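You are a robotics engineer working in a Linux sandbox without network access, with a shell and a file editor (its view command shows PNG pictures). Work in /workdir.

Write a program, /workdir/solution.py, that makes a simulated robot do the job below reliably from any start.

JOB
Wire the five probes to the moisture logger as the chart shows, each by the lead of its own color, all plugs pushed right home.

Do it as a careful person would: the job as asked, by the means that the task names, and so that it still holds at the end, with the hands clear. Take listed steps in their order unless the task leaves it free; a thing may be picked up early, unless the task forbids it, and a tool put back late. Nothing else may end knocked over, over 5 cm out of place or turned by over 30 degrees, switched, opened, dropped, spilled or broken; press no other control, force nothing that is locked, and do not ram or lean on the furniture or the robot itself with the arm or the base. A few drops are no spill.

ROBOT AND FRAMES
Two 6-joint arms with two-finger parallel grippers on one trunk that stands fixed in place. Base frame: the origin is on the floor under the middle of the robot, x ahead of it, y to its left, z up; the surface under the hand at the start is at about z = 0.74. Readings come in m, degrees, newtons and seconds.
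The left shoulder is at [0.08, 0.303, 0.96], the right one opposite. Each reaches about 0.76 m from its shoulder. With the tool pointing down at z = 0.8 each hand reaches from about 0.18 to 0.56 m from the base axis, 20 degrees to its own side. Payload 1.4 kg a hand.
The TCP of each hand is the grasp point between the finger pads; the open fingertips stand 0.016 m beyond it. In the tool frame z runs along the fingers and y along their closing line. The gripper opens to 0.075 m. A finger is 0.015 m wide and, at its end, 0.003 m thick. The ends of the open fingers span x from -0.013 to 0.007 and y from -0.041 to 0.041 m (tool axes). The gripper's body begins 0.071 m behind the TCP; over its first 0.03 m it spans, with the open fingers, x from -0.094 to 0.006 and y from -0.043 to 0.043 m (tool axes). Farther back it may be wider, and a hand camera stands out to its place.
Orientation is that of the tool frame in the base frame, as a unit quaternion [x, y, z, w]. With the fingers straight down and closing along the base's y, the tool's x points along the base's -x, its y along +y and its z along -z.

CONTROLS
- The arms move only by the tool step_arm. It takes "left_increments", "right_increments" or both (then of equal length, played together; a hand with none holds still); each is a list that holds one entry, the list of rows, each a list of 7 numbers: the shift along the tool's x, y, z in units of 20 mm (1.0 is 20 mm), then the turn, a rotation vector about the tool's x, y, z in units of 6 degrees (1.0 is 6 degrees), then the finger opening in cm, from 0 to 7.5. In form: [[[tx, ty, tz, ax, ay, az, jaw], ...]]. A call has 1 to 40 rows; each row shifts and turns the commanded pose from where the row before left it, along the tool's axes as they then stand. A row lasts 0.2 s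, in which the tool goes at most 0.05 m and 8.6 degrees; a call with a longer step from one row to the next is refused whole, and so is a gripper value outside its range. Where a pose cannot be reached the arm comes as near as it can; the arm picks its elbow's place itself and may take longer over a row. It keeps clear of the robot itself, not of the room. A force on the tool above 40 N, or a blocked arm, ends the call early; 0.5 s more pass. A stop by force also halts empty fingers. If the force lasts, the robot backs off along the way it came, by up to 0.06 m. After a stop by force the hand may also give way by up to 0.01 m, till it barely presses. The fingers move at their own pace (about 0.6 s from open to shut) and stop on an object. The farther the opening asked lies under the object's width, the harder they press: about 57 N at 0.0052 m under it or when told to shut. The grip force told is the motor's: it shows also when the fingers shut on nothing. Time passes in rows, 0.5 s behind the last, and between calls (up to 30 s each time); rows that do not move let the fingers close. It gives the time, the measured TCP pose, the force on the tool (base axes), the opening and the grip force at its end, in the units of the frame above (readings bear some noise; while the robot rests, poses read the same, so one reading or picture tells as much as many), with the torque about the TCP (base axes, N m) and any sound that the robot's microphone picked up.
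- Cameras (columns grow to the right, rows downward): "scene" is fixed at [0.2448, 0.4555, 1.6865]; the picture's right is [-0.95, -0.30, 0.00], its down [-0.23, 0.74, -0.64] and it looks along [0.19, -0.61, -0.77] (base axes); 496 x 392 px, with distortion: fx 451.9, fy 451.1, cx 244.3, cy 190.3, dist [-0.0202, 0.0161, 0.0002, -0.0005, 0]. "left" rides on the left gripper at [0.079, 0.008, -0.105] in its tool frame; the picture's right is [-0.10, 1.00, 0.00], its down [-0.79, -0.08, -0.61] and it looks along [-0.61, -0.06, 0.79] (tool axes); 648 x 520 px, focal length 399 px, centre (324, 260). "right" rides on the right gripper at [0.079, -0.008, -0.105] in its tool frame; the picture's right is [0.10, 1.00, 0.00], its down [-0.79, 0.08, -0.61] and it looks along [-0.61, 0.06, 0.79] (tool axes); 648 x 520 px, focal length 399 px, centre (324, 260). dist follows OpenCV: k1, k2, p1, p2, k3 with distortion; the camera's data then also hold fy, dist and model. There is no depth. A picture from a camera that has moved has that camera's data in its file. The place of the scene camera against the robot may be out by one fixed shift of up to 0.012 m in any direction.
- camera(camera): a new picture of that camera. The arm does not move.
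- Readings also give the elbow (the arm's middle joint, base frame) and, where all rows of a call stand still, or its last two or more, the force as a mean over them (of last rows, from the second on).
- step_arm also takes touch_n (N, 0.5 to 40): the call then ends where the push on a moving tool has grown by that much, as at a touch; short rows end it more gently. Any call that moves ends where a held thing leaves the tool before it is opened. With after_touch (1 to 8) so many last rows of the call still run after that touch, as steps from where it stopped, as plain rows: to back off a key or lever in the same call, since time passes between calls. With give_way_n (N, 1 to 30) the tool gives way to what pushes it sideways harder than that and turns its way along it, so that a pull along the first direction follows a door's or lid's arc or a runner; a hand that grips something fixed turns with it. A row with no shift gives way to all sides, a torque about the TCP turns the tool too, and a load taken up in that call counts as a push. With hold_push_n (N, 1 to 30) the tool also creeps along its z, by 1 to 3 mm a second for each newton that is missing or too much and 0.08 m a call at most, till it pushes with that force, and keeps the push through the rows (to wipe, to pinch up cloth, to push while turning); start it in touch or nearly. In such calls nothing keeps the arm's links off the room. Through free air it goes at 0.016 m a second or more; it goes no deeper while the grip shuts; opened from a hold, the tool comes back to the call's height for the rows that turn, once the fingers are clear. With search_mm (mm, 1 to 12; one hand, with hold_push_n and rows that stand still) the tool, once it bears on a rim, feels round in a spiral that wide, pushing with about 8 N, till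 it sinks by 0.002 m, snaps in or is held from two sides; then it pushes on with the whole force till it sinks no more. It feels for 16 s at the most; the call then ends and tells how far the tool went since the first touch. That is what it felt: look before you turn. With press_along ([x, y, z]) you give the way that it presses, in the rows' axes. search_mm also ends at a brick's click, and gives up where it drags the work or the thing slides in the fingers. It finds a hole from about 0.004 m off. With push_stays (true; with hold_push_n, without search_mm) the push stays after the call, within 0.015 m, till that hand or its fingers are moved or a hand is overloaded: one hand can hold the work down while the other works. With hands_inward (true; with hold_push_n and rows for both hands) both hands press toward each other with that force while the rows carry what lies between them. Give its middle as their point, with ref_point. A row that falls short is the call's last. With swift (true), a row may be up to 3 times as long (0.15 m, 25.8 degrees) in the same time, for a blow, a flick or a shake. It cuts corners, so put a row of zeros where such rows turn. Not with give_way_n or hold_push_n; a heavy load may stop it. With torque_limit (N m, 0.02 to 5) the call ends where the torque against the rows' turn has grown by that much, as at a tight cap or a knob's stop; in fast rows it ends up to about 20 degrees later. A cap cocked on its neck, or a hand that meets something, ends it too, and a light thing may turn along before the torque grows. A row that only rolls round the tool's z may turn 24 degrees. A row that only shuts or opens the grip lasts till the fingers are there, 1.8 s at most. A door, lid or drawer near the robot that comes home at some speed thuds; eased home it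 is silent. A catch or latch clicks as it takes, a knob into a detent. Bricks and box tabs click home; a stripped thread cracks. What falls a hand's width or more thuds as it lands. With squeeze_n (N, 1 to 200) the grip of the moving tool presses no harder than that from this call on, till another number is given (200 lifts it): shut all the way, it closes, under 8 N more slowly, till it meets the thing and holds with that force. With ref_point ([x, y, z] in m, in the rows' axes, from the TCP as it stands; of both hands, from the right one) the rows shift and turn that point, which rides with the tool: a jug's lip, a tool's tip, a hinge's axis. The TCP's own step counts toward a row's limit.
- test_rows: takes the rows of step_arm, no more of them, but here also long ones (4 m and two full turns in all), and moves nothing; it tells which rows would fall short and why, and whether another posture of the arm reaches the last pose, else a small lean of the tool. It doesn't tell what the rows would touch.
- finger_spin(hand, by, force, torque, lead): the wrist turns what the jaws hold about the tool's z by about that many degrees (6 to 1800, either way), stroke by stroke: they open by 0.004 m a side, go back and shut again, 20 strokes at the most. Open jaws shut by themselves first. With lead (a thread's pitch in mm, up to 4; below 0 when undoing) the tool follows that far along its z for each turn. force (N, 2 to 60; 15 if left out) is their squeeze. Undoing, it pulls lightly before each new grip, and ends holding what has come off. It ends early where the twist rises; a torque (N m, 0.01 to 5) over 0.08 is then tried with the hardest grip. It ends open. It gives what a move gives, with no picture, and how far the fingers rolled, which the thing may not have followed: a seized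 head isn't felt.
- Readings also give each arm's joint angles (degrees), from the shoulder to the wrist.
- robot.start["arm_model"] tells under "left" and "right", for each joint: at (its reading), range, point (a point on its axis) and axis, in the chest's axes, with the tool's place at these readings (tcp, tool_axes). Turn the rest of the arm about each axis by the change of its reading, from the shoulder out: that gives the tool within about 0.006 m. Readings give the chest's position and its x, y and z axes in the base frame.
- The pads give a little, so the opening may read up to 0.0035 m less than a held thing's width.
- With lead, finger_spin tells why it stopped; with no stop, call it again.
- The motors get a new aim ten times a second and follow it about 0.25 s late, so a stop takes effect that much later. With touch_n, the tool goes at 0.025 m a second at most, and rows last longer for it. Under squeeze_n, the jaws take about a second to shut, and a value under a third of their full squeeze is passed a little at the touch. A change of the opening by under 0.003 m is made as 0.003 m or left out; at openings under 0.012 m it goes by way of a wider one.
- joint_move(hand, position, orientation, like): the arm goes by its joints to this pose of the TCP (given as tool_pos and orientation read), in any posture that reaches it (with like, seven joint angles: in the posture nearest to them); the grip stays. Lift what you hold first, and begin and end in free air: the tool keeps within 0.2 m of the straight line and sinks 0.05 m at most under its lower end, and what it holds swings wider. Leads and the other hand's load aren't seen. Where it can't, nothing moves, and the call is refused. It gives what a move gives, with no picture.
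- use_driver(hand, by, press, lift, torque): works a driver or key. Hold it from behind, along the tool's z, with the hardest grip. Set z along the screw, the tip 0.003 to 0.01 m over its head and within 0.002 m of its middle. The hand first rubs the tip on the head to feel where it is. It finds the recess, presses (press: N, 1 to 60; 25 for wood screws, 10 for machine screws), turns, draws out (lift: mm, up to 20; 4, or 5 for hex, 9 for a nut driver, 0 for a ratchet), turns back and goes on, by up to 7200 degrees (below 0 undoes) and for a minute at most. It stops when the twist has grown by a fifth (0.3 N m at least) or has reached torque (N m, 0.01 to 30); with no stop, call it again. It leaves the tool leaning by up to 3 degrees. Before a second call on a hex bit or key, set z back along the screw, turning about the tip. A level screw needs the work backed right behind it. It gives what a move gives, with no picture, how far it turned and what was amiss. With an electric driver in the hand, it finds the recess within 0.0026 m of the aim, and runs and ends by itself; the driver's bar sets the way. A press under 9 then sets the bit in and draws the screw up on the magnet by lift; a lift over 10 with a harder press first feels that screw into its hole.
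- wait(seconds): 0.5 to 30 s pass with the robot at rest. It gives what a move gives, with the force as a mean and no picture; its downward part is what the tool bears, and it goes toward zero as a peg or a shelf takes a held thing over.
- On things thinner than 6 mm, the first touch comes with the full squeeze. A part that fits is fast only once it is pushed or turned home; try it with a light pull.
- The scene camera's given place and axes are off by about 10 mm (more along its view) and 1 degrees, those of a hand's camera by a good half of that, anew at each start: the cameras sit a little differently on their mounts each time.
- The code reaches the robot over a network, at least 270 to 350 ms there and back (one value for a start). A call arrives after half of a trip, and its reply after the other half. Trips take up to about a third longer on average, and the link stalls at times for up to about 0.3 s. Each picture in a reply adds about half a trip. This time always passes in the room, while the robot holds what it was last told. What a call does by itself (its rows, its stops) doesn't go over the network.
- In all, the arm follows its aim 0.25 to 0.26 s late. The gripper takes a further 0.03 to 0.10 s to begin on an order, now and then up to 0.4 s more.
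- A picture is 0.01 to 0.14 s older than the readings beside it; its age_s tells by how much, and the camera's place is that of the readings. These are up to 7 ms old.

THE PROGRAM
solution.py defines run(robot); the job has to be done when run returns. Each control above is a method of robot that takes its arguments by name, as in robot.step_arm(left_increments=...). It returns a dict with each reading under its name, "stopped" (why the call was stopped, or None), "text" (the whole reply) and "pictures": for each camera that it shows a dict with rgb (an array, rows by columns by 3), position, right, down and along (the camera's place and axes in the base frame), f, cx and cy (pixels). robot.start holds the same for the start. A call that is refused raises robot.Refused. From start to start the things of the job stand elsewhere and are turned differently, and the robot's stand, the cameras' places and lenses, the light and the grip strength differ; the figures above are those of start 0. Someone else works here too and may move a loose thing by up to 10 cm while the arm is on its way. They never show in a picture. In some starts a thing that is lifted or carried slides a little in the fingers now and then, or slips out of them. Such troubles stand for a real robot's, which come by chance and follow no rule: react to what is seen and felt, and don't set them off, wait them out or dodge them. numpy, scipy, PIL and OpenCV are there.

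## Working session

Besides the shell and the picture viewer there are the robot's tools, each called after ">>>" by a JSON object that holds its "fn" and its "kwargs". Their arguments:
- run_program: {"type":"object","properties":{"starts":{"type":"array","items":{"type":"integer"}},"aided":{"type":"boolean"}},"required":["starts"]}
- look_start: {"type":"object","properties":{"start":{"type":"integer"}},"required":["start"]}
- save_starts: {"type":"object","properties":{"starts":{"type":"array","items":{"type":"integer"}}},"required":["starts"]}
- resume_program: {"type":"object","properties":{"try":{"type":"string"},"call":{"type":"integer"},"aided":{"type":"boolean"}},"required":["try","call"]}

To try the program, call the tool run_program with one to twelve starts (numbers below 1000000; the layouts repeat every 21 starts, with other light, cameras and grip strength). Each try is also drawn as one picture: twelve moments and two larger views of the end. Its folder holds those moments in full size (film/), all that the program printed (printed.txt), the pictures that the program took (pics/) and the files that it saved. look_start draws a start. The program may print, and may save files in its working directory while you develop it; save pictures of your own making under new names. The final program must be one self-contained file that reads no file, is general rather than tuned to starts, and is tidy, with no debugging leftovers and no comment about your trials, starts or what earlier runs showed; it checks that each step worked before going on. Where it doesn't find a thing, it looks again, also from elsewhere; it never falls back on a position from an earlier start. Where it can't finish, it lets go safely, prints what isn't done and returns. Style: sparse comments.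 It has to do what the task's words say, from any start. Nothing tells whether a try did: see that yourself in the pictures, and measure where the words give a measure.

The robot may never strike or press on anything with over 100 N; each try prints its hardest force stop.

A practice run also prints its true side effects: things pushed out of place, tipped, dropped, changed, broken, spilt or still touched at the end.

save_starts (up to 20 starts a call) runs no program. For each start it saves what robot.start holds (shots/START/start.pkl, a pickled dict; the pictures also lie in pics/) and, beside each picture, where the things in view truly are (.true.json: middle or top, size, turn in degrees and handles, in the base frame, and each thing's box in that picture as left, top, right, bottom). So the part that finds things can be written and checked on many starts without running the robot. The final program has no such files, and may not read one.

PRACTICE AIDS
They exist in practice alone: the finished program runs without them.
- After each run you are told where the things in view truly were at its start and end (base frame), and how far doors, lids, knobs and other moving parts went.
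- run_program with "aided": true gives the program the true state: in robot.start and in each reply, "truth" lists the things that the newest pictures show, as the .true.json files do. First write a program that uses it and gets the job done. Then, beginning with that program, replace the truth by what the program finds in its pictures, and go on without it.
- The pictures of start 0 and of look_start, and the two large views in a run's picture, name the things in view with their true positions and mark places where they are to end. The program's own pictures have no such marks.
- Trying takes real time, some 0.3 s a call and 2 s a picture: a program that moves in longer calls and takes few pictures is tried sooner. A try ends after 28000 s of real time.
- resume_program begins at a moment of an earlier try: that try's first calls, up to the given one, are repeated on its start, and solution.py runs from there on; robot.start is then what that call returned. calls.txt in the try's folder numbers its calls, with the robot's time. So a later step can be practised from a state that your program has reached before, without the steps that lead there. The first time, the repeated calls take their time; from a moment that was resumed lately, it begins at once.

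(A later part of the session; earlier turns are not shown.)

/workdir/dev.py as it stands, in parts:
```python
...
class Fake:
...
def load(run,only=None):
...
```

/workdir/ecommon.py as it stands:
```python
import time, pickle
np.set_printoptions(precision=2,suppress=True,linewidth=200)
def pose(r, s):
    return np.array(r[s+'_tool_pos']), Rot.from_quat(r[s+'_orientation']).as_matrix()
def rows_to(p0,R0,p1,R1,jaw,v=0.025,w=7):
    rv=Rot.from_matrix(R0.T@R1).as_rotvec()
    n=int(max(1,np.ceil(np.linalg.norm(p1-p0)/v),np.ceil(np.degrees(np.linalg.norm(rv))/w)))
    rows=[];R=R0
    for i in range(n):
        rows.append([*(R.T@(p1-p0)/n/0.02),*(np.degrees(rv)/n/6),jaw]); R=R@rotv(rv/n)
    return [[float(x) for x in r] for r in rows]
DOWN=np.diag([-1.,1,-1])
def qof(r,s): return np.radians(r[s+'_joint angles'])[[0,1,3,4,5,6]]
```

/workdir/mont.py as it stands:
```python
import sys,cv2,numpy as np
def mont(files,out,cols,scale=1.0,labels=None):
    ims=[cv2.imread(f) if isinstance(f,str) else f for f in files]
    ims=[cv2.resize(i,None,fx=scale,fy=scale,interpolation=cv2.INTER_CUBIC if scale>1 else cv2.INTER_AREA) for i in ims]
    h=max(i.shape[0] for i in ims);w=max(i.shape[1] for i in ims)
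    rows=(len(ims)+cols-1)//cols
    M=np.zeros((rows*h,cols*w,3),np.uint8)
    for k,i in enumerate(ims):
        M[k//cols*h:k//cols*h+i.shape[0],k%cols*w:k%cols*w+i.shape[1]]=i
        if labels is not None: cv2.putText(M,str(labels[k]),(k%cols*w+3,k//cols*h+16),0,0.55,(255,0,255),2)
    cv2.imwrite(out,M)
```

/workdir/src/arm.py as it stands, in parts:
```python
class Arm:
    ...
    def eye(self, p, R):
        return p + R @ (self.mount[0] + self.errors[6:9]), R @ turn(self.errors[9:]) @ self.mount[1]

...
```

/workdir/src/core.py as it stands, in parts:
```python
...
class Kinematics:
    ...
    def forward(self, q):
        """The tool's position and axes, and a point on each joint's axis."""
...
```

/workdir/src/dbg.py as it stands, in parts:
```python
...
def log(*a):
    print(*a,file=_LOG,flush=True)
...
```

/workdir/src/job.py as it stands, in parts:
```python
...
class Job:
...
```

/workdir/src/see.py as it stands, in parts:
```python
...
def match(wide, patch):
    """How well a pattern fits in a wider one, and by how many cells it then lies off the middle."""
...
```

View /workdir/start0/pics/000_scene.png

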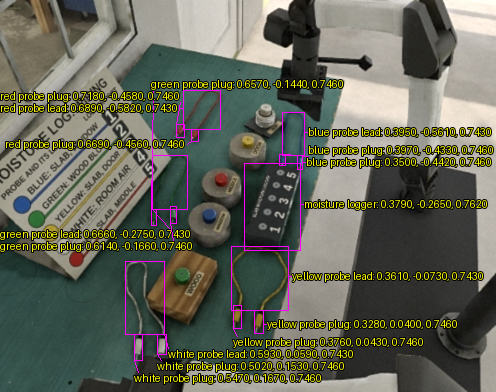

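```bash
cd /workdir && cat dg.py lg.py sv.py dev.py ed.py && python3 dg.py 019_ | cut -c1-220
```

```text
import sys,re,glob
def nums(s): return [float(x) for x in re.findall(r'-?\d+\.?\d*(?:e-?\d+)?',s)]
for run in sys.argv[1:]:
  for d in sorted(glob.glob(f'runs/{run}*')) if not run[-1].isdigit() or '_' not in run else [f'runs/{run}']:
    print('==',d); line=''; off=0; pushes=[]
    for l in open(d+'/log.txt'):
        l=l.rstrip(); t=l.strip()
        if l.startswith('#'):
            if 'stopped' in l: line+=f' STOP@{l.split()[0][1:]}'
            elif 'reach' in l: line+=f' REACH@{l.split()[0][1:]}'
            continue
        if t.startswith('CHECKPOINT'):
            if line: print(line)
            line=t.split()[1]; off=0
        elif t.startswith('located'):
            a=t.split('TRUE')[0]; P=re.findall(r'\[([^\]]*)\]\[([^\]]*)\]',a)
            import math
            line+=' '+t.split()[1][0]+' '+''.join('(%d,%d>%d)'%(*nums(p)[:2],math.degrees(math.atan2(*nums(q)[::-1]))) for p,q in P)+'v'+re.search(r'(\d+) views',t).group(1)
        elif t.startswith('plan'): line+=' '+t.split()[2]+':'+t.split()[3]
        elif t.startswith('grasp'): w=t.split(); line+=' G'+w[1][0].upper()+('c' if w[2]=='0.002' else '')+'%s'%str([int(x) for x in nums(t.split('cost')[1])[1:4]]).replace(' ','')
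        elif t.startswith('off '): line+='%s'%str([int(round(x)) for x in nums(t)]).replace(' ','')
        elif t.startswith('holds False'): line+=' MISS'
        elif t.startswith('put down'): n=nums(t); line+=' put'+(str([int(x) for x in n[1:3]]).replace(' ','') if len(n)>2 else ' NONE')
        elif t.startswith('wall'): line+=' W'
        elif t.startswith('held'): line+=' %d'%nums(t)[1]+('?' if 0<float(re.search(r'score (\S+)',t).group(1))<6.5 else '')
        elif t.startswith('not held'): line+=' notheld'
        elif t.startswith('hole'): line+=' H'+('-' if 'None' in t else ''); line+=('t'+re.search(r'tilt (\d+)',t).group(1) if 'tilt' in t else '')
        elif t.startswith('offset'): line+='.'
        elif t.startswith('push '): line+='p'
        elif t.split()[0] in('SEATED','FAILED'): line+=' '+t.split()[0]
        elif t.startswith('SOCKET'): line+=' sock'
        elif t.startswith('LOGGER'): line+=' logger'
        elif t.startswith('!'): line+=' '+t
    print(line)
import sys,re
run,a,b=sys.argv[1],int(sys.argv[2]),int(sys.argv[3]); on=False
for l in open(f'runs/{run}/log.txt'):
    m=re.match(r'#(\d+)',l)
    if m: on=a<=int(m.group(1))<=b
    if on and not l.startswith('  lid') and not l.startswith('    option') and not (' pic ' in l and len(sys.argv)<5):
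        l=re.sub(r' t \d+\.\d','',l); l=re.sub(r'\[ +','[',re.sub(r' +',' ',l)).replace('. ',' ').replace('.]',']')
        print(l.rstrip()[:150])
from dev import *
# sv.py run:n,n run:n ... [crop|scale]
ims=[];labels=[];crop='crop' in sys.argv
for a in sys.argv[1:]:
    if ':' not in a: continue
    run,ns=a.split(':'); job,V=load(run,{int(x) for x in ns.split(',')})
    for v in V:
        ims.append(cv2.resize(bgr(v)[110:330,214:434],None,fx=1.5,fy=1.5,interpolation=cv2.INTER_CUBIC) if crop else bgr(v)); labels.append(f'{run[9:]}:{v.n}')
mont(ims,'v/a.png',5 if crop else 3,1 if crop else 0.75,labels)
import pickle,glob,time,sys,json,os
from mont import mont
OFFLINE=True
for _f in ('core','dbg','view','arm','see','bench','plan','job'): exec(compile(open(f'/workdir/src/{_f}.py').read(),f'/workdir/src/{_f}.py','exec'))
def bgr(v): return v.rgb[...,::-1].copy()
def dots(im,uv,c=(0,255,255),r=1):
    for p in np.reshape(uv,(-1,2)):
        if np.all(np.abs(p)<3000): cv2.circle(im,(int(round(p[0]*8)),int(round(p[1]*8))),int(r*8),c,-1,cv2.LINE_AA,3)
class Fake:
    Refused=Exception
def load(run,only=None):
    run=run if run.startswith('runs') else 'runs/'+run
    S=pickle.load(open(run+'/state.pkl','rb')); r=Fake(); r.start=S['start']; job=Job(r)
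    for a in job.arms:
        a.errors=S['errors'][a.side]; p,R=a.told; pic=r.start['pictures'][a.side]
        a.mount=S['mounts'][a.side] if 'mounts' in S else (R.T@(pic['position']-p),R.T@camera_axes(pic))
    job.bench.__dict__.update(S['bench']); views=[]
    files=sorted(glob.glob(run+'/pics/*.png'),key=lambda f:int(os.path.basename(f).split('_')[0])); files=[f for f in files if '/000_' not in f and 'scene' not in f]
    files=files[-len(S['views']):]
    for d,f in zip(S['views'],files):
        if only is not None and d['n'] not in only: continue
        a=job.arms[d['side']=='right']; a.opening=d['opening']; a.q=d['q']; a.held=d.get('held')
        v=View(dict(d['picture'],rgb=cv2.imread(f)[...,::-1]),a); v.n=d['n']; v.truth=d['truth']; v.file=f; views.append(v)
    return job,views
def load_rec(s):
    f=f'v/rec{s}.pkl'
    r=Fake(); r.start=pickle.load(open(f'shots/{s}/start.pkl','rb')); job=Job(r); views=[]
    for k,e in enumerate(pickle.load(open(f'runs/012_start{s}/rec.pkl','rb'))):
        a=job.arms[e['side']=='right']; a.opening=e['opening']; v=View(e['pic'],a); v.n=k; v.truth=e['truth']; views.append(v)
    b=job.bench
    if not os.path.exists(f):
        sights=[(v,find_rings(v),find_sockets(v)) for v in views]
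        for v,rings,_ in sights:
            P=v.on_plane(rings,PORT_Z); row=row_of_ports(P)
            if row is not None: b.set_ports(P[row])
        tips=[]
        for a in job.arms:
            own=[v for v in views[:12] if v.arm is a]; tips.append((own[0],find_fingertips(own)))
        b.guess_sockets(sights)
        for l in(True,False): b.calibrate(job.arms,tips,sights,l)
        pickle.dump((b.logger,b.sockets,[a.errors for a in job.arms]),open(f,'wb'))
    b.logger,b.sockets,E=pickle.load(open(f,'rb'))
    for a,e in zip(job.arms,E): a.errors=e
    for v in views: v.place()
    return job,views
def mosaic(job,V,z=0.743,cell=0.0015):
    y0=job.bench.logger[1]
    xs=np.arange(0.85,0.22,-cell); ys=np.arange(y0+0.62,y0-0.55,-cell)
    P=np.dstack(np.meshgrid(xs,ys,[z],indexing='ij')); best=np.zeros(P.shape[:2]); im=np.zeros(P.shape,np.uint8)
    for v in V:
        d=v.origin-P; w=d[...,2]/lengths(d)*v.shows(P); m=w>best; best[m]=w[m]; im[m]=sample(bgr(v),v.project(P))[m]
    return im,lambda p:np.stack([(ys[0]-p[...,1])/cell,(xs[0]-p[...,0])/cell],-1)
BGR=dict(blue=(255,120,0),green=(0,255,0),yellow=(0,255,255),white=(255,255,255),red=(0,0,255))
def draw_bench(job,im,px):
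    b=job.bench
    xs=np.arange(0.22,0.85,0.002); ys=np.arange(-1,1,0.002); P=np.dstack(np.meshgrid(xs,ys,[TABLE+0.02],indexing='ij'))
    dots(im,px(P[abs(b.clearance(P))<0.0008]),(255,0,255),0.5); dots(im,px(P[abs(b.mapped(b.ground,P))<0.0015]),(255,255,0),0.5)
def truth_job(s):
    r=Fake(); r.start=pickle.load(open(f'shots/{s}/start.pkl','rb')); job=Job(r); b=job.bench
    T={}
    for c in ('left','right','scene'):
        for t in json.load(open(f'shots/{s}/pics/000_{c}.true.json'))['things']: T[(t['name'],tuple(t['centre']))]=t
    T=list(T.values()); return job,T
def sub(f,a,b,n=1):
    s=open(f'/workdir/src/{f}.py').read(); assert s.count(a)>=1,(f,a); open(f'/workdir/src/{f}.py','w').write(s.replace(a,b) if n==0 else s.replace(a,b,n))
def between(f,a,b,new):
    s=open(f'/workdir/src/{f}.py').read(); i=s.index(a); j=s.index(b,i) if b else len(s); open(f'/workdir/src/{f}.py','w').write(s[:i]+new+s[j:])
== runs/019_start0
52 y (316,39>93)(363,42>94)v3 port:5.7 GR[-25,0,15][-3,0,-1] 76 W 51 36 33 29 19 22 Ht2.................... FAILED put[382,-69]
177 y (367,42>146)(384,-63>-98)v2 port:2.7 GR[0,0,8][-2,2,0] 82 W 55 51 43 22 17 Ht1...p SEATED
229 y (347,24>115)v1 probe:2.6 GR[0,0,8][-2,1,-1] 82 W 50 30 21 21 Ht1....pppp SEATED
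289 b (339,-448>99)(387,-439>96)v2 port:3.0 GR[0,0,15][-1,-2,0] 75 W 50 32 28 21 21 Ht3...p SEATED
342 b (395,-413>-131)v1 probe:inf GR[160,-8,12]
348 b (396,-414>-130)v1 probe:inf GR[160,-8,12]
354 b (395,-413>-130)v1 probe:19.4 GR[-25,-12,-15]
360 b (397,-413>-131)v1 probe:inf GR[160,-8,12]
366 b (395,-413>-129)v1 probe:inf GR[160,-8,12]
372 b (395,-412>-130)v1 probe:inf GR[160,-8,12]
378 b (395,-413>-129)v1 probe:inf GR[160,-8,12]
384 b (395,-413>-130)v1 probe:19.4 GR[-25,-12,-15]
390 b (397,-414>-131)v1 probe:inf GR[160,-8,12]
396 g (608,-165>116)(653,-143>117)v1 port:10.7 GR[0,-12,0][0,2,-1] 90 W 49 38 28 20 20 Ht1...................pppppppp SEATED
527 g (650,-114>33)v2 probe:inf GR[160,16,-24][-3,-2,0] MISS
543 g (656,-118>32)v2 probe:inf GR[140,16,-24][0,-5,-1] MISS
559 g (658,-118>34)v2 probe:inf GR[140,16,-24][-1,-5,-1] MISS
575 g (659,-116>35)v2 probe:inf GR[140,24,-24][10,13,-12] MISS
591 g (662,-108>43)v2 probe:inf GR[160,24,-24][12,12,-12] MISS
607 g (680,-108>41)v2 probe:inf GR[140,24,-24] REACH@612[1,-4,-3] MISS
624 g (693,-100>41)v2 probe:inf GR[160,31,-24][-4,-3,-2] MISS
640 g (693,-103>44)v2 probe:inf GR[160,31,-24][-14,-14,-11] MISS
655 g (694,-103>32)v2 probe:inf GR[140,31,-24][-3,-5,-2] MISS
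671 r (663,-462>85)(711,-463>85)v2 port:inf GR[160,31,12][3,-5,-3] MISS
686 r (718,-464>84)(663,-462>85)v2 port:inf GR[160,31,12][4,-4,-3] MISS
702 r (725,-464>85)(664,-462>85)v2 port:inf GR[160,31,12][2,-5,-3] MISS
718 r (664,-460>86)(728,-462>79)v1 port:inf GR[180,24,0][1,-1,-2] put[392,-492]
735 r (386,-493>88)(630,-495>41)v2 port:1.5 GR[0,0,15][0,-1,0] 75 W 52 35 27 27 24 23 Ht2...pppppp SEATED
793 r (565,-604>6)v1 probe:inf GR[160,16,-12][0,0,-3] put[343,-465]
811 r (392,-441>169)v1 probe:inf GR[40,-8,0][4,1,-4] MISS
825 r (396,-424>171)v2 probe:13.0 GR[-25,0,-15]
833 r (395,-424>169)v1 probe:12.9 GR[-25,0,-15]
839 r (395,-424>169)v1 probe:12.9 GR[-25,0,-15]
845 w (498,146>107)(543,161>107)v2 port:inf GL[0,0,-12][1,0,1] put[349,-72]
866 w (538,183>93)(350,-63>-140)v2 port:59.6 GL[0,0,0][0,-1,1] put[348,-2]
891 w (345,2>-114)(355,-22>-117)v1 port:12.8 GR[-25,0,8][-1,0,-2] 82 W 13? 44? W notheld 20 Ht2............................ FAILED put[397,-68]
1045 w (429,-132>-87)(404,-102>-85)v2 port:3.5 GR[-12,0,8][0,0,0] 82 W notheld 20 Ht8..ppppppppp SEATED
1094 w (444,-170>124)v1 probe:inf
1095 w (446,-171>121)v1 probe:inf
1097 w (446,-171>121)v1 probe:inf
1099 w (446,-171>121)v1 probe:inf
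1101 w (446,-171>120)v1 probe:inf
1103 w (446,-171>-60)v1 probe:inf GRc[-160,-15,24]
== runs/019_start15
53 y (306,717>78)(350,707>77)v3 port:inf GL[180,8,0][-3,1,-1] put[376,493]
77 y (372,503>-52)(354,708>56)v2 port:9.8 GL[0,0,15][-2,2,1] 75 W 43 37 21 18 Ht1...p SEATED
127 y (383,547>101)v2 probe:2.8 GL[0,-6,8][-2,-1,1] 82 W 48 36 23 24 Ht1....ppp SEATED
188 b (309,74>59)(351,50>60)v1 port:10.7 GL[0,0,15][-3,0,0] 75 W 46 33 24 28 Ht1.....pp SEATED
240 b (285,124>-154)v1 probe:6.7 GL[0,0,0][2,2,2] 90 W 48 34 43 40 37 W 41 36 37 26 23 H-t4 H-t4 Ht4.....ppppp SEATED
319 g (580,382>96)(627,387>96)v1 port:5.8 GL[-12,-6,8][6,-15,-2] STOP@332 80 W 53 37 32 20 17 Ht1...pppppp SEATED
377 g (645,419>25)v2 probe:inf GL[180,8,-24] STOP@388[1,1,-1] put[359,522]
398 g (336,549>9)v1 probe:4.6 GL[25,0,15][-4,1,0] 76 W 46 36 34 30 26 31 Ht1..p SEATED
445 r (583,82>96)(634,91>90)v2 port:10.3 GL[0,-6,-15] STOP@460[18,-22,-34] MISS STOP@466
466 r (637,88>89)(590,82>94)v2 port:11.6 GL[0,-12,-15][-4,6,0] 105 W STOP@489 notheld notheld FAILED put[378,99]
498 r (632,107>77)(556,96>98)v3 port:9.7 GL[25,-12,22] STOP@516[-10,-29,-22] MISS STOP@522
522 STOP@524 sock sock r (563,92>97)(653,96>79)v3 port:10.2 GL[-12,0,-15] STOP@537[10,-16,-21] MISS STOP@543
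543 sock r (562,92>100)(644,99>77)v2 port:8.4 GL[-12,0,-15] STOP@559[16,-4,-8] STOP@564 104 W notheld -10? FAILED put[378,99]
580 sock r (629,122>51)(378,85>106)v5 port:1.3 GL[0,0,15][-1,-1,0] 75 W 51 47 35 28 22 22 Ht1....pppppp SEATED
651 r (596,-36>13)v1 probe:inf GR[180,-8,-24][0,0,1] put[378,99]
671 r (411,88>58)v1 probe:1.3 GL[0,0,15][-2,0,0] 75 W 53 38 19 35 Ht1...pp SEATED
721 w (613,661>108)(568,646>107)v2 port:inf GL[0,-31,12][1,4,0] STOP@734 MISS
738 w (617,665>107)(568,648>108)v1 port:inf GL[0,-31,0][0,3,0] MISS
752 w (568,649>108)(618,667>109)v2 port:inf GL[0,-31,0][1,2,-1] put[371,526] STOP@768
771 REACH@772 w v13 port:inf
799 w v10 port:inf
829 w v10 port:inf
857 w v10 port:inf
885 w v10 port:inf
913 w v10 port:inf
941 w v10 port:inf
== runs/019_start16
49 y (308,58>79)(356,52>82)v1 port:5.2 GR[-25,0,15][-1,1,0] 76 W 59 42 25 20 Ht2.......pp SEATED
118 y (345,-8>150)v1 probe:1.4 GR[0,0,8][1,0,1] 82 W 51 49 48 STOP@145 notheld notheld FAILED put[383,-22]
154 y (439,-71>127)v3 probe:15.5 GR[180,0,12][-3,2,2] put[386,-25]
178 y (424,53>39)v1 probe:inf GR[-140,-8,-24][2,0,0] put[386,-25]
196 y (378,-15>-31)v1 probe:1.2 GR[0,0,15][-1,0,1] 75 W 50 51 43 29 28 26 27 Ht2.....ppp SEATED
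258 b (342,-465>115)(383,-444>115)v1 port:11.1 GR[12,0,8][1,-2,3] 82 W 48 39 25 24 Ht2..p SEATED
296 b (463,-424>-53)v1 probe:inf
297 b (461,-424>-58)v1 probe:inf
299 b (463,-424>-57)v1 probe:inf
301 b (463,-423>-55)v1 probe:inf
303 b (462,-424>-56)v1 probe:inf
305 b (461,-424>-57)v1 probe:inf GRc[180,-8,0][3,-8,-13]
324 sock b (371,8>-79)v1 probe:1.7 GR[0,0,8][-3,-2,-2] 82 W 39? 34? W 33? 39? W notheld 11 Ht2..pppppppp
== runs/019_start3
49 y (429,217>94)(476,221>94)v1 port:28.2 GL[180,0,0][-1,0,3] put[360,-20]
71 y (418,235>64)(364,-19>-48)v2 port:16.1 GR[0,0,15][0,0,1] 75 W 48 30 23 20 Ht1.....p SEATED
125 y (432,92>101)v1 probe:inf GR[180,16,0][0,0,0] put[378,-22]
147 y (377,-14>-47)v1 probe:1.2 GR[0,0,15][-2,0,1] 75 W 49 47 36 28 28 27 26 Ht1........p SEATED
214 b (347,-443>56)(386,-470>58)v1 port:10.6 GR[0,0,15][-2,-3,2] 75 W 42 32 21 19 Ht1...p SEATED
263 b (333,-346>-178)v1 probe:14.1 GR[-40,8,-12][1,-4,2] put[389,10]
280 b (374,0>-140)v1 probe:6.0 GR[0,0,0][-1,0,1] 90 W 54 54 51 41 26 26 Ht0...p SEATED
333 g (632,-194>115)(590,-216>116)v2 port:7.6 GR[0,-6,0][-2,2,-3] 90 W 39 20? W STOP@359 notheld notheld FAILED put[405,-414]
368 g (630,-160>110)v11 port:inf GR[0,-16,0][0,1,1] put[390,-19]
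414 g (383,-21>-109)(557,-147>-110)v1 port:7.1 GR[0,0,0][0,0,2] 90 W 34? 49 43 33 12 9 Ht2..pp SEATED
462 g (579,-129>-120)v1 probe:11.8 GR[12,0,-15][3,2,-1] 104 W 59 48 46 34 36 Ht1...... STOP@521p SEATED
525 r (652,-419>73)(697,-437>71)v1 port:14.8 GR[0,-31,0][1,0,0] MISS
538 r (698,-434>71)(653,-415>72)v2 port:14.5 GR[12,-12,22][-1,2,0] 71 W 21 30 Ht4.....pppppp SEATED
590 r (676,-422>-6)v2 probe:inf GR[140,24,-24][-1,0,-1] MISS
606 r (681,-424>-5)v1 probe:inf GR[140,24,-24][0,0,-2] MISS
620 r (686,-427>-7)v2 probe:inf GR[140,24,-24][0,0,-2] MISS
636 r (690,-428>-5)v2 probe:inf GR[140,24,-24][-1,-1,-1] MISS
652 r (695,-434>-9)v2 probe:inf GR[140,31,-24][-2,-1,-2] MISS
668 r (700,-438>-10)v2 probe:inf GR[140,31,-24][-2,-1,-2] MISS
684 r (702,-440>-12)v2 probe:inf GR[140,31,-24][-2,-2,-2] MISS
699 r (702,-445>-14)v2 probe:inf GR[140,31,-24][-2,-2,-2] MISS
715 w (621,105>122)(660,131>123)v2 port:inf GL[0,-16,-24][-1,3,-1] MISS
733 w (663,131>121)(623,104>123)v2 port:inf GL[-160,16,12][0,-3,1] MISS
749 w (622,105>122)(669,134>118)v2 port:inf GL[-160,16,24][0,-4,-1] MISS
765 w (622,104>122)(673,135>115)v3 port:inf GL[0,-24,-24][-1,2,0] MISS
786 w (623,104>123)(672,135>116)v2 port:inf GL[0,-24,-24][-2,1,0] MISS
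802 w (623,104>123)(672,135>116)v2 port:inf GL[0,-24,-24][-1,1,1] MISS
817 w (673,136>115)(624,104>123)v2 port:inf GL[0,-24,-24][-1,3,0] MISS
833 w (624,108>123)(673,139>118)v2 port:inf GL[0,-24,-24][-2,2,1] MISS
849 w (672,133>117)(623,103>123)v2 port:inf GL[0,-24,-24][-1,2,1] MISS
865 w (624,108>123)(673,138>118)v2 port:inf GL[0,-24,-24][-2,2,1] MISS
```

```bash
cd /workdir && for d in runs/019_*; do echo $d $(ls -l --time-style=+%T $d/log.txt $d/ck*.pkl | awk '{print $6}' | sort | sed -n '1p;$p') $(ls $d/pics/*.png | wc -l) $(tail -1 $d/calls.txt | cut -c1-60); done; ls -l --time-style=full-iso old/src_018 | head -4; ls -l --time-style=full-iso solution.py; python3 lg.py 019_start0 88 112 p; du -sh runs; df -h . | tail -1
```

```text
runs/019_start0 05:34:40 06:38:55 287 1112 2105.4 s step_arm
runs/019_start15 05:34:42 06:24:12 271 971 2192.3 s step_arm
runs/019_start16 05:34:36 05:56:44 106 382 772.9 s step_arm
runs/019_start3 05:34:30 06:16:14 233 882 1781.8 s step_arm
total 108
-rw-r--r-- 1 agent agent  7806 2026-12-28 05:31:42.782097052 +0000 arm.py
-rw-r--r-- 1 agent agent 12398 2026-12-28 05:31:42.781745312 +0000 bench.py
-rw-r--r-- 1 agent agent  5787 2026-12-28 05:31:42.782131242 +0000 core.py
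-rw-r--r-- 1 agent agent 87206 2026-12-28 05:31:42.893969636 +0000 solution.py
#88 right p [370.8 -271.8 848.7] lag [-0.2 0.8 0.5 -0.8 -0.6 -0.3] F [0.4 1.2 2.8] open 11.3 57.4
#89 pic right p [373.9 -271 849 ] vs told [-2 -2.5 0.3]
 hole 89 [1.2 1.4 0 ] seat 1.3 true [0.384, -0.263, 0.827] tilt 2 yaw 66.0
#90 right p [375.2 -269.2 834.2] lag [0.3 0.8 0.6 -1 -0.5 0.5] F [1.2 -0.7 2.6] open 11.3 57.3
#91 right p [379.3 -270.5 834.8] lag [0.1 0.1 -0.3 -0.5 0.6 -0.1] F [-0.4 0.1 -0.2] open 11.3 57.6
#92 right p [378.4 -270.4 834.8] lag [0 -0.1 -0 0.6 -0.7 -0 ] F [1 -1 0.3] open 11.3 56.5
#93 right p [377.9 -270.3 834.9] lag [-0.1 0 -0.2 0.6 -0.9 -0.1] F [0.4 -0.2 -0.9] open 11.3 57.2
#94 right p [375.8 -270.2 831.8] lag [0.1 2.1 -0.3 -0 0.2 -0 ] F [-5.2 1.4 5.6] open 11.3 56.8
#95 pic right p [378.5 -269.2 831.9] vs told [-1.9 -2 0.6]
 offset 95 [4.8 -3.4] score 0.86 shift [-0.4 0.5] tip [3.5 0.8 2.9] true [0.389, -0.262, 0.811] tilt 2 yaw 65.0
#96 right p [376.6 -269.4 835.1] lag [0.2 -1.1 -0.4 -0.6 0.3 0.3] F [2 -0.1 -3 ] open 11.3 56.9
#97 right p [371.1 -271 834.2] lag [-0 -0.1 -0.2 -0.3 0.7 0 ] F [0.3 -0.5 -1.7] open 11.3 57.2
#98 right p [371 -271.9 834.1] lag [-0 0.1 -0.3 -1.1 0.6 -0.2] F [0.7 0.4 -0.3] open 11.3 56.9
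#99 right p [375.5 -271.6 834.4] lag [0 -0.1 -0.1 -1.1 0.2 0 ] F [-0.3 -0.5 0.1] open 11.3 56.6
#100 right p [374.9 -271.8 834.2] lag [0.1 0 -0.3 0.7 0.8 -0.1] F [0.8 0.5 0 ] open 11.3 57.6
#101 right p [373.3 -271.5 832.3] lag [-0.1 1.6 -0.1 -0.3 -0.1 -0 ] F [-4.7 -0.3 3.8] open 11.3 56.8
#102 pic right p [375.8 -270.7 832.2] vs told [-1.7 -1.9 0.7]
 offset 102 [1.7 -1.2] score 0.84 shift [-0.1 0.8] tip [0.4 -1 3.2] true [0.386, -0.264, 0.811] tilt 1 yaw 65.0
#103 right p [371.1 -273.4 831.1] lag [-0.1 2.3 1.4 3.5 2.3 1.1] F [-0.4 0.4 7.3] open 11.3 57.2
#104 right p [371.4 -273.4 830.5] lag [-0 3.6 2.7 2.4 2.3 -0.3] F [-1 0.4 14.2] open 11.3 56.7
#105 pic right p [373.9 -272.3 830.4] vs told [-2 -1.8 0.8]
 offset 105 [1.5 -1.1] score 0.79 shift [-3 -2.8] tip [-1.9 -3.1 1.3] true [0.386, -0.264, 0.811] tilt 1 yaw 65.0
#106 right p [373.1 -271.4 832.3] lag [0.1 1.1 0.4 0.2 0.9 0.2] F [-0.9 -0.6 4.7] open 11.3 57.7
#107 pic right p [375.8 -270.5 832.3] vs told [-1.9 -2.1 0.6]
 offset 107 [1.7 -1.2] score 0.85 shift [-0.2 0.8] tip [0.3 -1 3.2] true [0.386, -0.264, 0.811] tilt 1 yaw 65.0
#108 right p [373.9 -270.5 835.6] lag [0.2 -1 -0.5 -0.5 0.4 0.2] F [2.3 -0.7 -1.3] open 11.3 56.8
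#109 right p [373.6 -271.4 834.9] lag [0.1 -0.1 -0.2 -0.8 0.8 -0.1] F [1.4 0.4 -0.2] open 11.3 57.5
#110 right p [373.5 -271.9 834.7] lag [0 -0.1 -0.1 -1.3 0.9 0.1] F [-1.9 -0.1 0.5] open 11.3 57.3
#111 right p [375.9 -271.4 835.1] lag [0 0.1 -0.3 -1.1 0.2 -0.1] F [-1 -0.3 0.1] open 11.3 57.1
#112 right p [375.5 -271.6 835.1] lag [-0 0 -0.2 0.6 0.7 0 ] F [0.7 0 -0.6] open 11.3 57.1
2.1G	runs
/dev/vda        252G  3.7G   78G   5% /
```

```bash
cd /workdir && cat > t21.py <<'E'
from dev import *
import re
for run in ('019_start0','019_start15','019_start3'):
    S=pickle.load(open(f'runs/{run}/state.pkl','rb')); r=Fake(); r.start=S['start']; job=Job(r)
    D={}
    for l in open(f'runs/{run}/log.txt'):
        m=re.match(r'#(\d+) pic (\w+) .*vs told \[(.*)\]',l)
        if m: D[int(m.group(1))]=np.array([float(x) for x in m.group(3).split()])
    for arm in job.arms:
        V=[v for v in S['views'] if v['side']==arm.side]
        if len(V)<40: continue
        P=[arm.kin.forward(v['q'])[:2] for v in V]; Y=np.array([R@D[v['n']] for v,(p,R) in zip(V,P)]); Q=np.array([v['q'] for v in V])
        print(run,arm.side,len(V),'rms',Y.std(0).round(2))
        def fit(name,F):
            A=np.vstack([F(p,R,q) for (p,R),q in zip(P,Q)]); x=np.linalg.lstsq(A,Y.ravel(),rcond=None)[0]; e=(A@x-Y.ravel())
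            print('  ',name,e.std().round(2),np.median(abs(e)).round(2),x[:12])
        fit('base+tool',lambda p,R,q:np.hstack([np.eye(3),R]))
        def J(q):
            p,R,pts=arm.kin.forward(q); return np.array([(arm.kin.forward(q+1e-4*s)[0]-p)/1e-4 for s in np.eye(6)]).T*17.45
        fit('joints+tool',lambda p,R,q:np.hstack([J(q),R]))
        fit('R x R',lambda p,R,q:np.hstack([np.eye(3),R,np.kron(R.ravel()[None],R)]))
        fit('p',lambda p,R,q:np.hstack([np.eye(3),R,np.kron(p[None],np.eye(3))]))
E
python3 t21.py; sed -n 95,102p runs/019_start0/calls.txt | cut -c1-100; for f in runs/019_start0/ck{52,177,229,289,396,527}.pkl; do ls -l --time-style=+%T $f | awk '{print $6,$7}'; done; grep -E '^(52|177|229|289|396|527) ' runs/019_start0/calls.txt | cut -c1-40; ps aux --sort=-%cpu | head -5 | cut -c1-150
```

```text
019_start0 right 266 rms [1.3 0.8 0.6]
   base+tool 0.35 0.14 [ 1.   1.3 -0.4 -0.4 -1.7 -0.2]
   joints+tool 0.48 0.24 [ 4.4e-02  3.6e-02 -3.5e-02 -2.0e-01 -2.9e-01  5.3e+08 -3.1e+05 -4.1e+08 -1.5e+03]
   R x R 0.34 0.12 [ 0.9  1.2 -0.8 -0.7 -3.8 -2.1 -0.9  0.3  0.6 -0.3  1.4  1.8]
   p 0.35 0.13 [ 1.6  1.  -1.  -0.5 -1.7 -0.3  0.  -0.1  0.4 -0.2  0.1  0.2]
019_start15 left 238 rms [0.9 0.6 1.4]
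   base+tool 0.91 0.14 [ 0.2 -1.1 -0.6 -0.7  0.7 -0.3]
   joints+tool 0.95 0.26 [ 6.3e-02  5.2e-03  1.0e-01 -1.7e-01 -2.0e-01 -3.0e+09  3.6e+06 -2.3e+09 -3.5e+04]
   R x R 0.9 0.14 [ 0.4 -0.3 -0.  -0.3 -0.1  0.8 -1.4  2.6 -4.  -0.2  1.2 -3.2]
   p 0.9 0.15 [ 0.2 -1.7 -1.7 -0.7  0.7 -0.7  1.1  0.3  0.5  0.1  0.5  0.6]
019_start3 left 57 rms [0.4 0.4 0.4]
   base+tool 0.29 0.13 [-0.6 -0.2 -0.1 -0.6 -0.2 -0.2]
   joints+tool 0.31 0.14 [ 4.3e-02 -9.4e-02  1.9e-01 -4.5e-02  3.0e-02  1.2e+08 -2.4e+04  9.6e+07 -1.8e+03]
   R x R 0.27 0.12 [-0.7  0.4 -2.2  3.   0.6 -7.1  0.4  0.8  7.6 -2.5 -1.7 -2.8]
   p 0.28 0.13 [-1.2 -1.1 -1.4 -0.6 -0.2 -0.1  0.2  0.8  1.   0.2 -0.4 -0.1]
019_start3 right 173 rms [0.7 0.7 0.5]
   base+tool 0.35 0.14 [-0.8  0.3 -0.4 -0.8  0.7 -0.4]
   joints+tool 0.42 0.21 [ 1.2e-02 -3.0e-02  1.6e-01 -2.2e-02 -1.2e-01  2.2e+09  7.6e+05 -1.7e+09 -4.4e+04]
   R x R 0.34 0.14 [-0.4  0.7 -0.1 -0.5  2.9 -0.2  0.2  0.7  0.2 -1.  -0.1 -0.3]
   p 0.34 0.14 [-0.1  0.1  0.5 -0.8  0.7 -0.6  0.5 -0.1  0.2  0.   0.1 -0.3]
95 229.3 s camera
96 231.0 s step_arm
97 232.5 s step_arm
98 234.0 s step_arm
99 235.6 s step_arm
100 237.1 s step_arm
101 238.6 s step_arm
102 238.9 s camera
05:34:40 runs/019_start0/ck52.pkl
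05:42:57 runs/019_start0/ck177.pkl
05:46:23 runs/019_start0/ck229.pkl
05:50:27 runs/019_start0/ck289.pkl
05:55:06 runs/019_start0/ck396.pkl
06:06:51 runs/019_start0/ck527.pkl
52 147.3 s step_arm
177 340.5 s step_arm
229 428.1 s step_arm
289 534.8 s step_arm
396 774.3 s step_arm
527 968.2 s step_arm
USER       PID %CPU %MEM    VSZ   RSS TTY      STAT START   TIME COMMAND
root         1  0.3  0.3  66028 13592 ?        S<Ll 03:00   0:49 /process_api --firecracker-init --addr 0.0.0.0:2024 --max-ws-buffer-size 32768 --bloc
root      1668  0.3  0.0      0     0 ?        I    03:28   0:35 [kdamond.0]
root      5042  0.0  0.0      0     0 ?        I    05:28   0:01 [kworker/1:2-cgroup_pidlist_destroy]
```

```bash
cd /workdir && grep -l "camera(" e*.py ecommon.py | head; grep -n "camera(" ecommon.py e1.py | head -5; ls runs | head -40 | tr '\n' ' '; ls runs/001_start0; head -c 1500 runs/001_start0/printed.txt; cat runs/019_start16/pics/010_*.json | head -c 900
```

```text
e1.py
e2.py
e1.py:28:        t=time.time(); r=robot.camera(camera=n); print('cam',n,round(time.time()-t,2)); log.append(r); return r
003_start0 004_start0 005_start0 005_start4 006_start21 007_start0 007_start16 007_start4 007_start8 008_start16 008_start4 008_start8 009_start4 010_start4 011_start22 011_start23 011_start24 011_start26 011_start28 011_start30 011_start33 011_start34 011_start36 011_start38 012_start22 012_start23 012_start24 012_start26 012_start30 012_start33 012_start36 012_start38 013_start0 013_start15 014_start0 014_start15 014_start2 015_start0 015_start15 015_start16 {"position": [0.3824, 0.3052, 1.0903], "right": [0.1055, 0.9944, 0.011], "down": [0.6674, -0.079, 0.7405], "along": [0.7372, -0.0708, -0.6719], "f": 398.7, "cx": 324.0, "cy": 260.0, "age_s": 0.043}ls: cannot access 'runs/001_start0':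 No such file or directory
head: cannot open 'runs/001_start0/printed.txt' for reading: No such file or directory
```

```bash
cd /workdir && ls runs/003_start0 runs/004_start0 runs/012_start22 | head -40; python3 - <<'E'
import pickle,glob
for f in glob.glob('runs/00[345]*/*.pkl')[:3]:
    L=pickle.load(open(f,'rb')); print(f,type(L),len(L))
    for r in L if isinstance(L,list) else []:
        if isinstance(r,dict) and r.get('pictures') and len(r['pictures'])==1: print(list(r.keys())); print(r['text'][:600]); break
E
```

```text
runs/003_start0:
calls.txt
film
film.png
pics
printed.txt
solution.py

runs/004_start0:
calls.txt
film
film.png
log.pkl
pics
printed.txt
solution.py

runs/012_start22:
calls.txt
film
film.png
log.txt
pics
printed.txt
rec.pkl
solution.py
runs/004_start0/log.pkl <class 'list'> 18
['stopped', 'text', 'taken', 'truth', 'pictures']
taken
```

```bash
cd /workdir && free -m | head -2; grep -E "offset|hole|held" runs/019_start16/log.txt | tail -12 | cut -c1-150; python3 lg.py 019_start0 915 1000 | grep -E "offset|hole" | head -14 | cut -c1-140;  python3 lg.py 019_start0 420 527 | grep -E "offset|hole" | head -24 | cut -c1-140
```

```text
               total        used        free      shared  buff/cache   available
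Mem:            3984         366        3517          13         338        3617
  offset 290 [-3.6  0.1] score 0.77 shift [ 0.1 -0.6] tip [-0.7  0.9 -1.5] true [0.39, -0.134, 0.808] tilt 1 yaw -53.0
  offset 292 [-14.2   0.1] score 0.7 shift [-1.7  1.6] tip [ -2.3   2.  -11. ] true [0.39, -0.134, 0.8] tilt 1 yaw -53.0
  held 338 blue alpha 82.0 [8.1 0. ] filled 1.95 score 0 TRUE 66/98
  held 342 blue alpha 39.0 [8.7 0.4] filled 1.7 score 6.2 TRUE -1/39
  held 344 blue alpha 34.5 [8.7 0.5] filled 1.77 score 6.2 TRUE 6/30
  held 350 blue alpha 33.0 [9.  0.2] filled 1.56 score 5.2 TRUE 16/22
  held 352 blue alpha 39.0 [10.2  0.4] filled 1.61 score 5.5 TRUE 14/22
  not held 1.070537109375 TRUE 8/30
  held 362 blue alpha 11.0 [7.5 0.2] filled 1.87 score 10.0 TRUE 9/31
  hole 364 [ 3.  -1.7  0. ] seat 0.2 true [0.511, -0.094, 0.851] tilt 2 yaw 18.0
  offset 371 [0.5 0.7] score 0.3 shift [-2.   1.1] tip [-2.4  1.6  0.7] true [0.517, -0.095, 0.841] tilt 1 yaw 17.0
  offset 374 [-8.2 -0.3] score 0.33 shift [-4.2  1.2] tip [-7.6 -0.5 -6.3] true [0.514, -0.098, 0.836] tilt 0 yaw 17.0
 hole 925 [1.2 1.3 0 ] seat 1.5 true [0.384, -0.308, 0.827] tilt 2 yaw 87.0
 offset 930 [3.9 -4.3] score 0.4 shift [-0.4 -0.1] tip [4.2 0.8 2.3] true [0.39, -0.307, 0.811] tilt 2 yaw 87.0
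 offset 936 [0.6 -3.2] score 0.38 shift [-0.4 0.7] tip [2.5 -1.5 2.4] true [0.388, -0.31, 0.811] tilt 1 yaw 87.0
 offset 939 [0.7 -3.2] score 0.38 shift [-0.5 0.8] tip [2.4 -1.4 2.4] true [0.388, -0.31, 0.811] tilt 1 yaw 87.0
 offset 946 [1.1 -2.7] score 0.42 shift [-0.6 0.9] tip [1.9 -0.8 2.5] true [0.388, -0.309, 0.811] tilt 2 yaw 87.0
 offset 953 [2.7 -3.3] score 0.39 shift [-0.3 0.8] tip [3 0.3 2.7] true [0.389, -0.308, 0.811] tilt 2 yaw 87.0
 offset 960 [1.6 -1.4] score 0.39 shift [-0.3 1.1] tip [0.9 0 2.6] true [0.387, -0.309, 0.811] tilt 2 yaw 87.0
 offset 963 [1.5 -1.3] score 0.37 shift [-2.1 -2.5] tip [-0.7 -2.2 1 ] true [0.387, -0.309, 0.811] tilt 2 yaw 87.0
 offset 965 [1.6 -1.4] score 0.37 shift [-0.4 0.8] tip [0.8 -0.3 2.6] true [0.387, -0.309, 0.811] tilt 2 yaw 87.0
 offset 972 [1.3 -2.9] score 0.4 shift [-0.2 1.2] tip [2.5 -0.5 2.6] true [0.388, -0.309, 0.811] tilt 2 yaw 87.0
 offset 979 [1.7 -3.1] score 0.38 shift [-0.4 0.4] tip [2.7 -0.8 2.4] true [0.388, -0.309, 0.811] tilt 2 yaw 87.0
 offset 985 [1.2 -2.2] score 0.38 shift [-0.6 0.6] tip [1.4 -0.8 2.3] true [0.388, -0.309, 0.811] tilt 2 yaw 87.0
 offset 987 [1.1 -2.2] score 0.36 shift [-1.9 -1.5] tip [0.3 -1.9 1.1] true [0.388, -0.309, 0.811] tilt 2 yaw 87.0
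 offset 989 [1.2 -2.2] score 0.37 shift [-0.2 1.4] tip [1.9 -0.2 2.5] true [0.388, -0.309, 0.811] tilt 2 yaw 87.0
 hole 426 [0.8 1.8 0 ] seat 2.1 true [0.384, -0.216, 0.827] tilt 1 yaw 66.0
 offset 433 [-1.2 -5.2] score 0.42 shift [-0.4 7.9] tip [3.3 0.9 4.6] true [0.388, -0.215, 0.811] tilt 2 yaw 65.0
 offset 440 [1.4 -2.5] score 0.4 shift [-0.3 8.4] tip [1.4 4.2 4.9] true [0.387, -0.212, 0.811] tilt 2 yaw 66.0
 offset 442 [0.8 -2.6] score 0.4 shift [-2.2 5.5] tip [-0.1 2.5 3.2] true [0.387, -0.212, 0.811] tilt 2 yaw 66.0
 offset 444 [1.5 -2.6] score 0.41 shift [-0.6 7.4] tip [1.3 3.6 4.7] true [0.387, -0.212, 0.811] tilt 2 yaw 66.0
 offset 451 [1.6 -1.9] score 0.41 shift [-0.6 7.1] tip [0.7 3.5 4.8] true [0.386, -0.213, 0.811] tilt 3 yaw 66.0
 offset 453 [0.6 -1.9] score 0.4 shift [-2.4 5.4] tip [-1 2.4 3.1] true [0.386, -0.212, 0.811] tilt 3 yaw 66.0
 offset 455 [1.2 -1.9] score 0.4 shift [-0.6 7.8] tip [0.5 3.7 4.9] true [0.386, -0.213, 0.811] tilt 3 yaw 66.0
 offset 462 [0.9 -1.7] score 0.4 shift [-0.3 8.1] tip [0.6 3.7 5 ] true [0.386, -0.213, 0.811] tilt 3 yaw 66.0
 offset 465 [2.4 -2.1] score 0.4 shift [-3.8 3.2] tip [-1.8 2 3 ] true [0.386, -0.213, 0.811] tilt 3 yaw 66.0
 offset 467 [1.1 -1.6] score 0.39 shift [-0.6 7.5] tip [0.3 3.5 4.7] true [0.386, -0.213, 0.811] tilt 3 yaw 66.0
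 offset 474 [3.8 -2.3] score 0.38 shift [-1.6 5.8] tip [0.7 4.4 4.6] true [0.387, -0.211, 0.811] tilt 3 yaw 66.0
 offset 481 [1.7 -2.6] score 0.39 shift [-2.1 5.4] tip [0.1 2.1 4.5] true [0.386, -0.213, 0.811] tilt 4 yaw 66.0
 offset 488 [1.4 -2.6] score 0.38 shift [-2.5 6.1] tip [-0.4 2.4 4.6] true [0.386, -0.213, 0.811] tilt 5 yaw 66.0
 offset 495 [1 -1.9] score 0.37 shift [-2.4 5 ] tip [-1 1.3 4.5] true [0.385, -0.214, 0.811] tilt 6 yaw 66.0
 offset 498 [0.6 -2 ] score 0.38 shift [-4 2.8] tip [-2.3 -0 3.1] true [0.385, -0.214, 0.811] tilt 6 yaw 66.0
 offset 500 [0.8 -1.9] score 0.37 shift [-2.4 5.7] tip [-1.1 1.8 4.5] true [0.386, -0.214, 0.811] tilt 6 yaw 66.0
 offset 506 [5.2 1.4] score 0.38 shift [-0.7 0.7] tip [-1.4 1.9 4.4] true [0.386, -0.213, 0.811] tilt 6 yaw 66.0
 offset 513 [1.4 -1.6] score 0.41 shift [-0.6 0.4] tip [0.6 -2.6 4.4] true [0.387, -0.217, 0.811] tilt 7 yaw 65.0
 offset 516 [-11.1 -4.9] score 0.44 shift [-4 4.9] tip [-1.9 -6.1 -1.2] true [0.386, -0.219, 0.806] tilt 8 yaw 66.0
```

```bash
cd /workdir && python3 sv.py 019_start16:364,371,374 019_start0:426,433,440,513,925,936,960 crop
```

```text
(no output)
```

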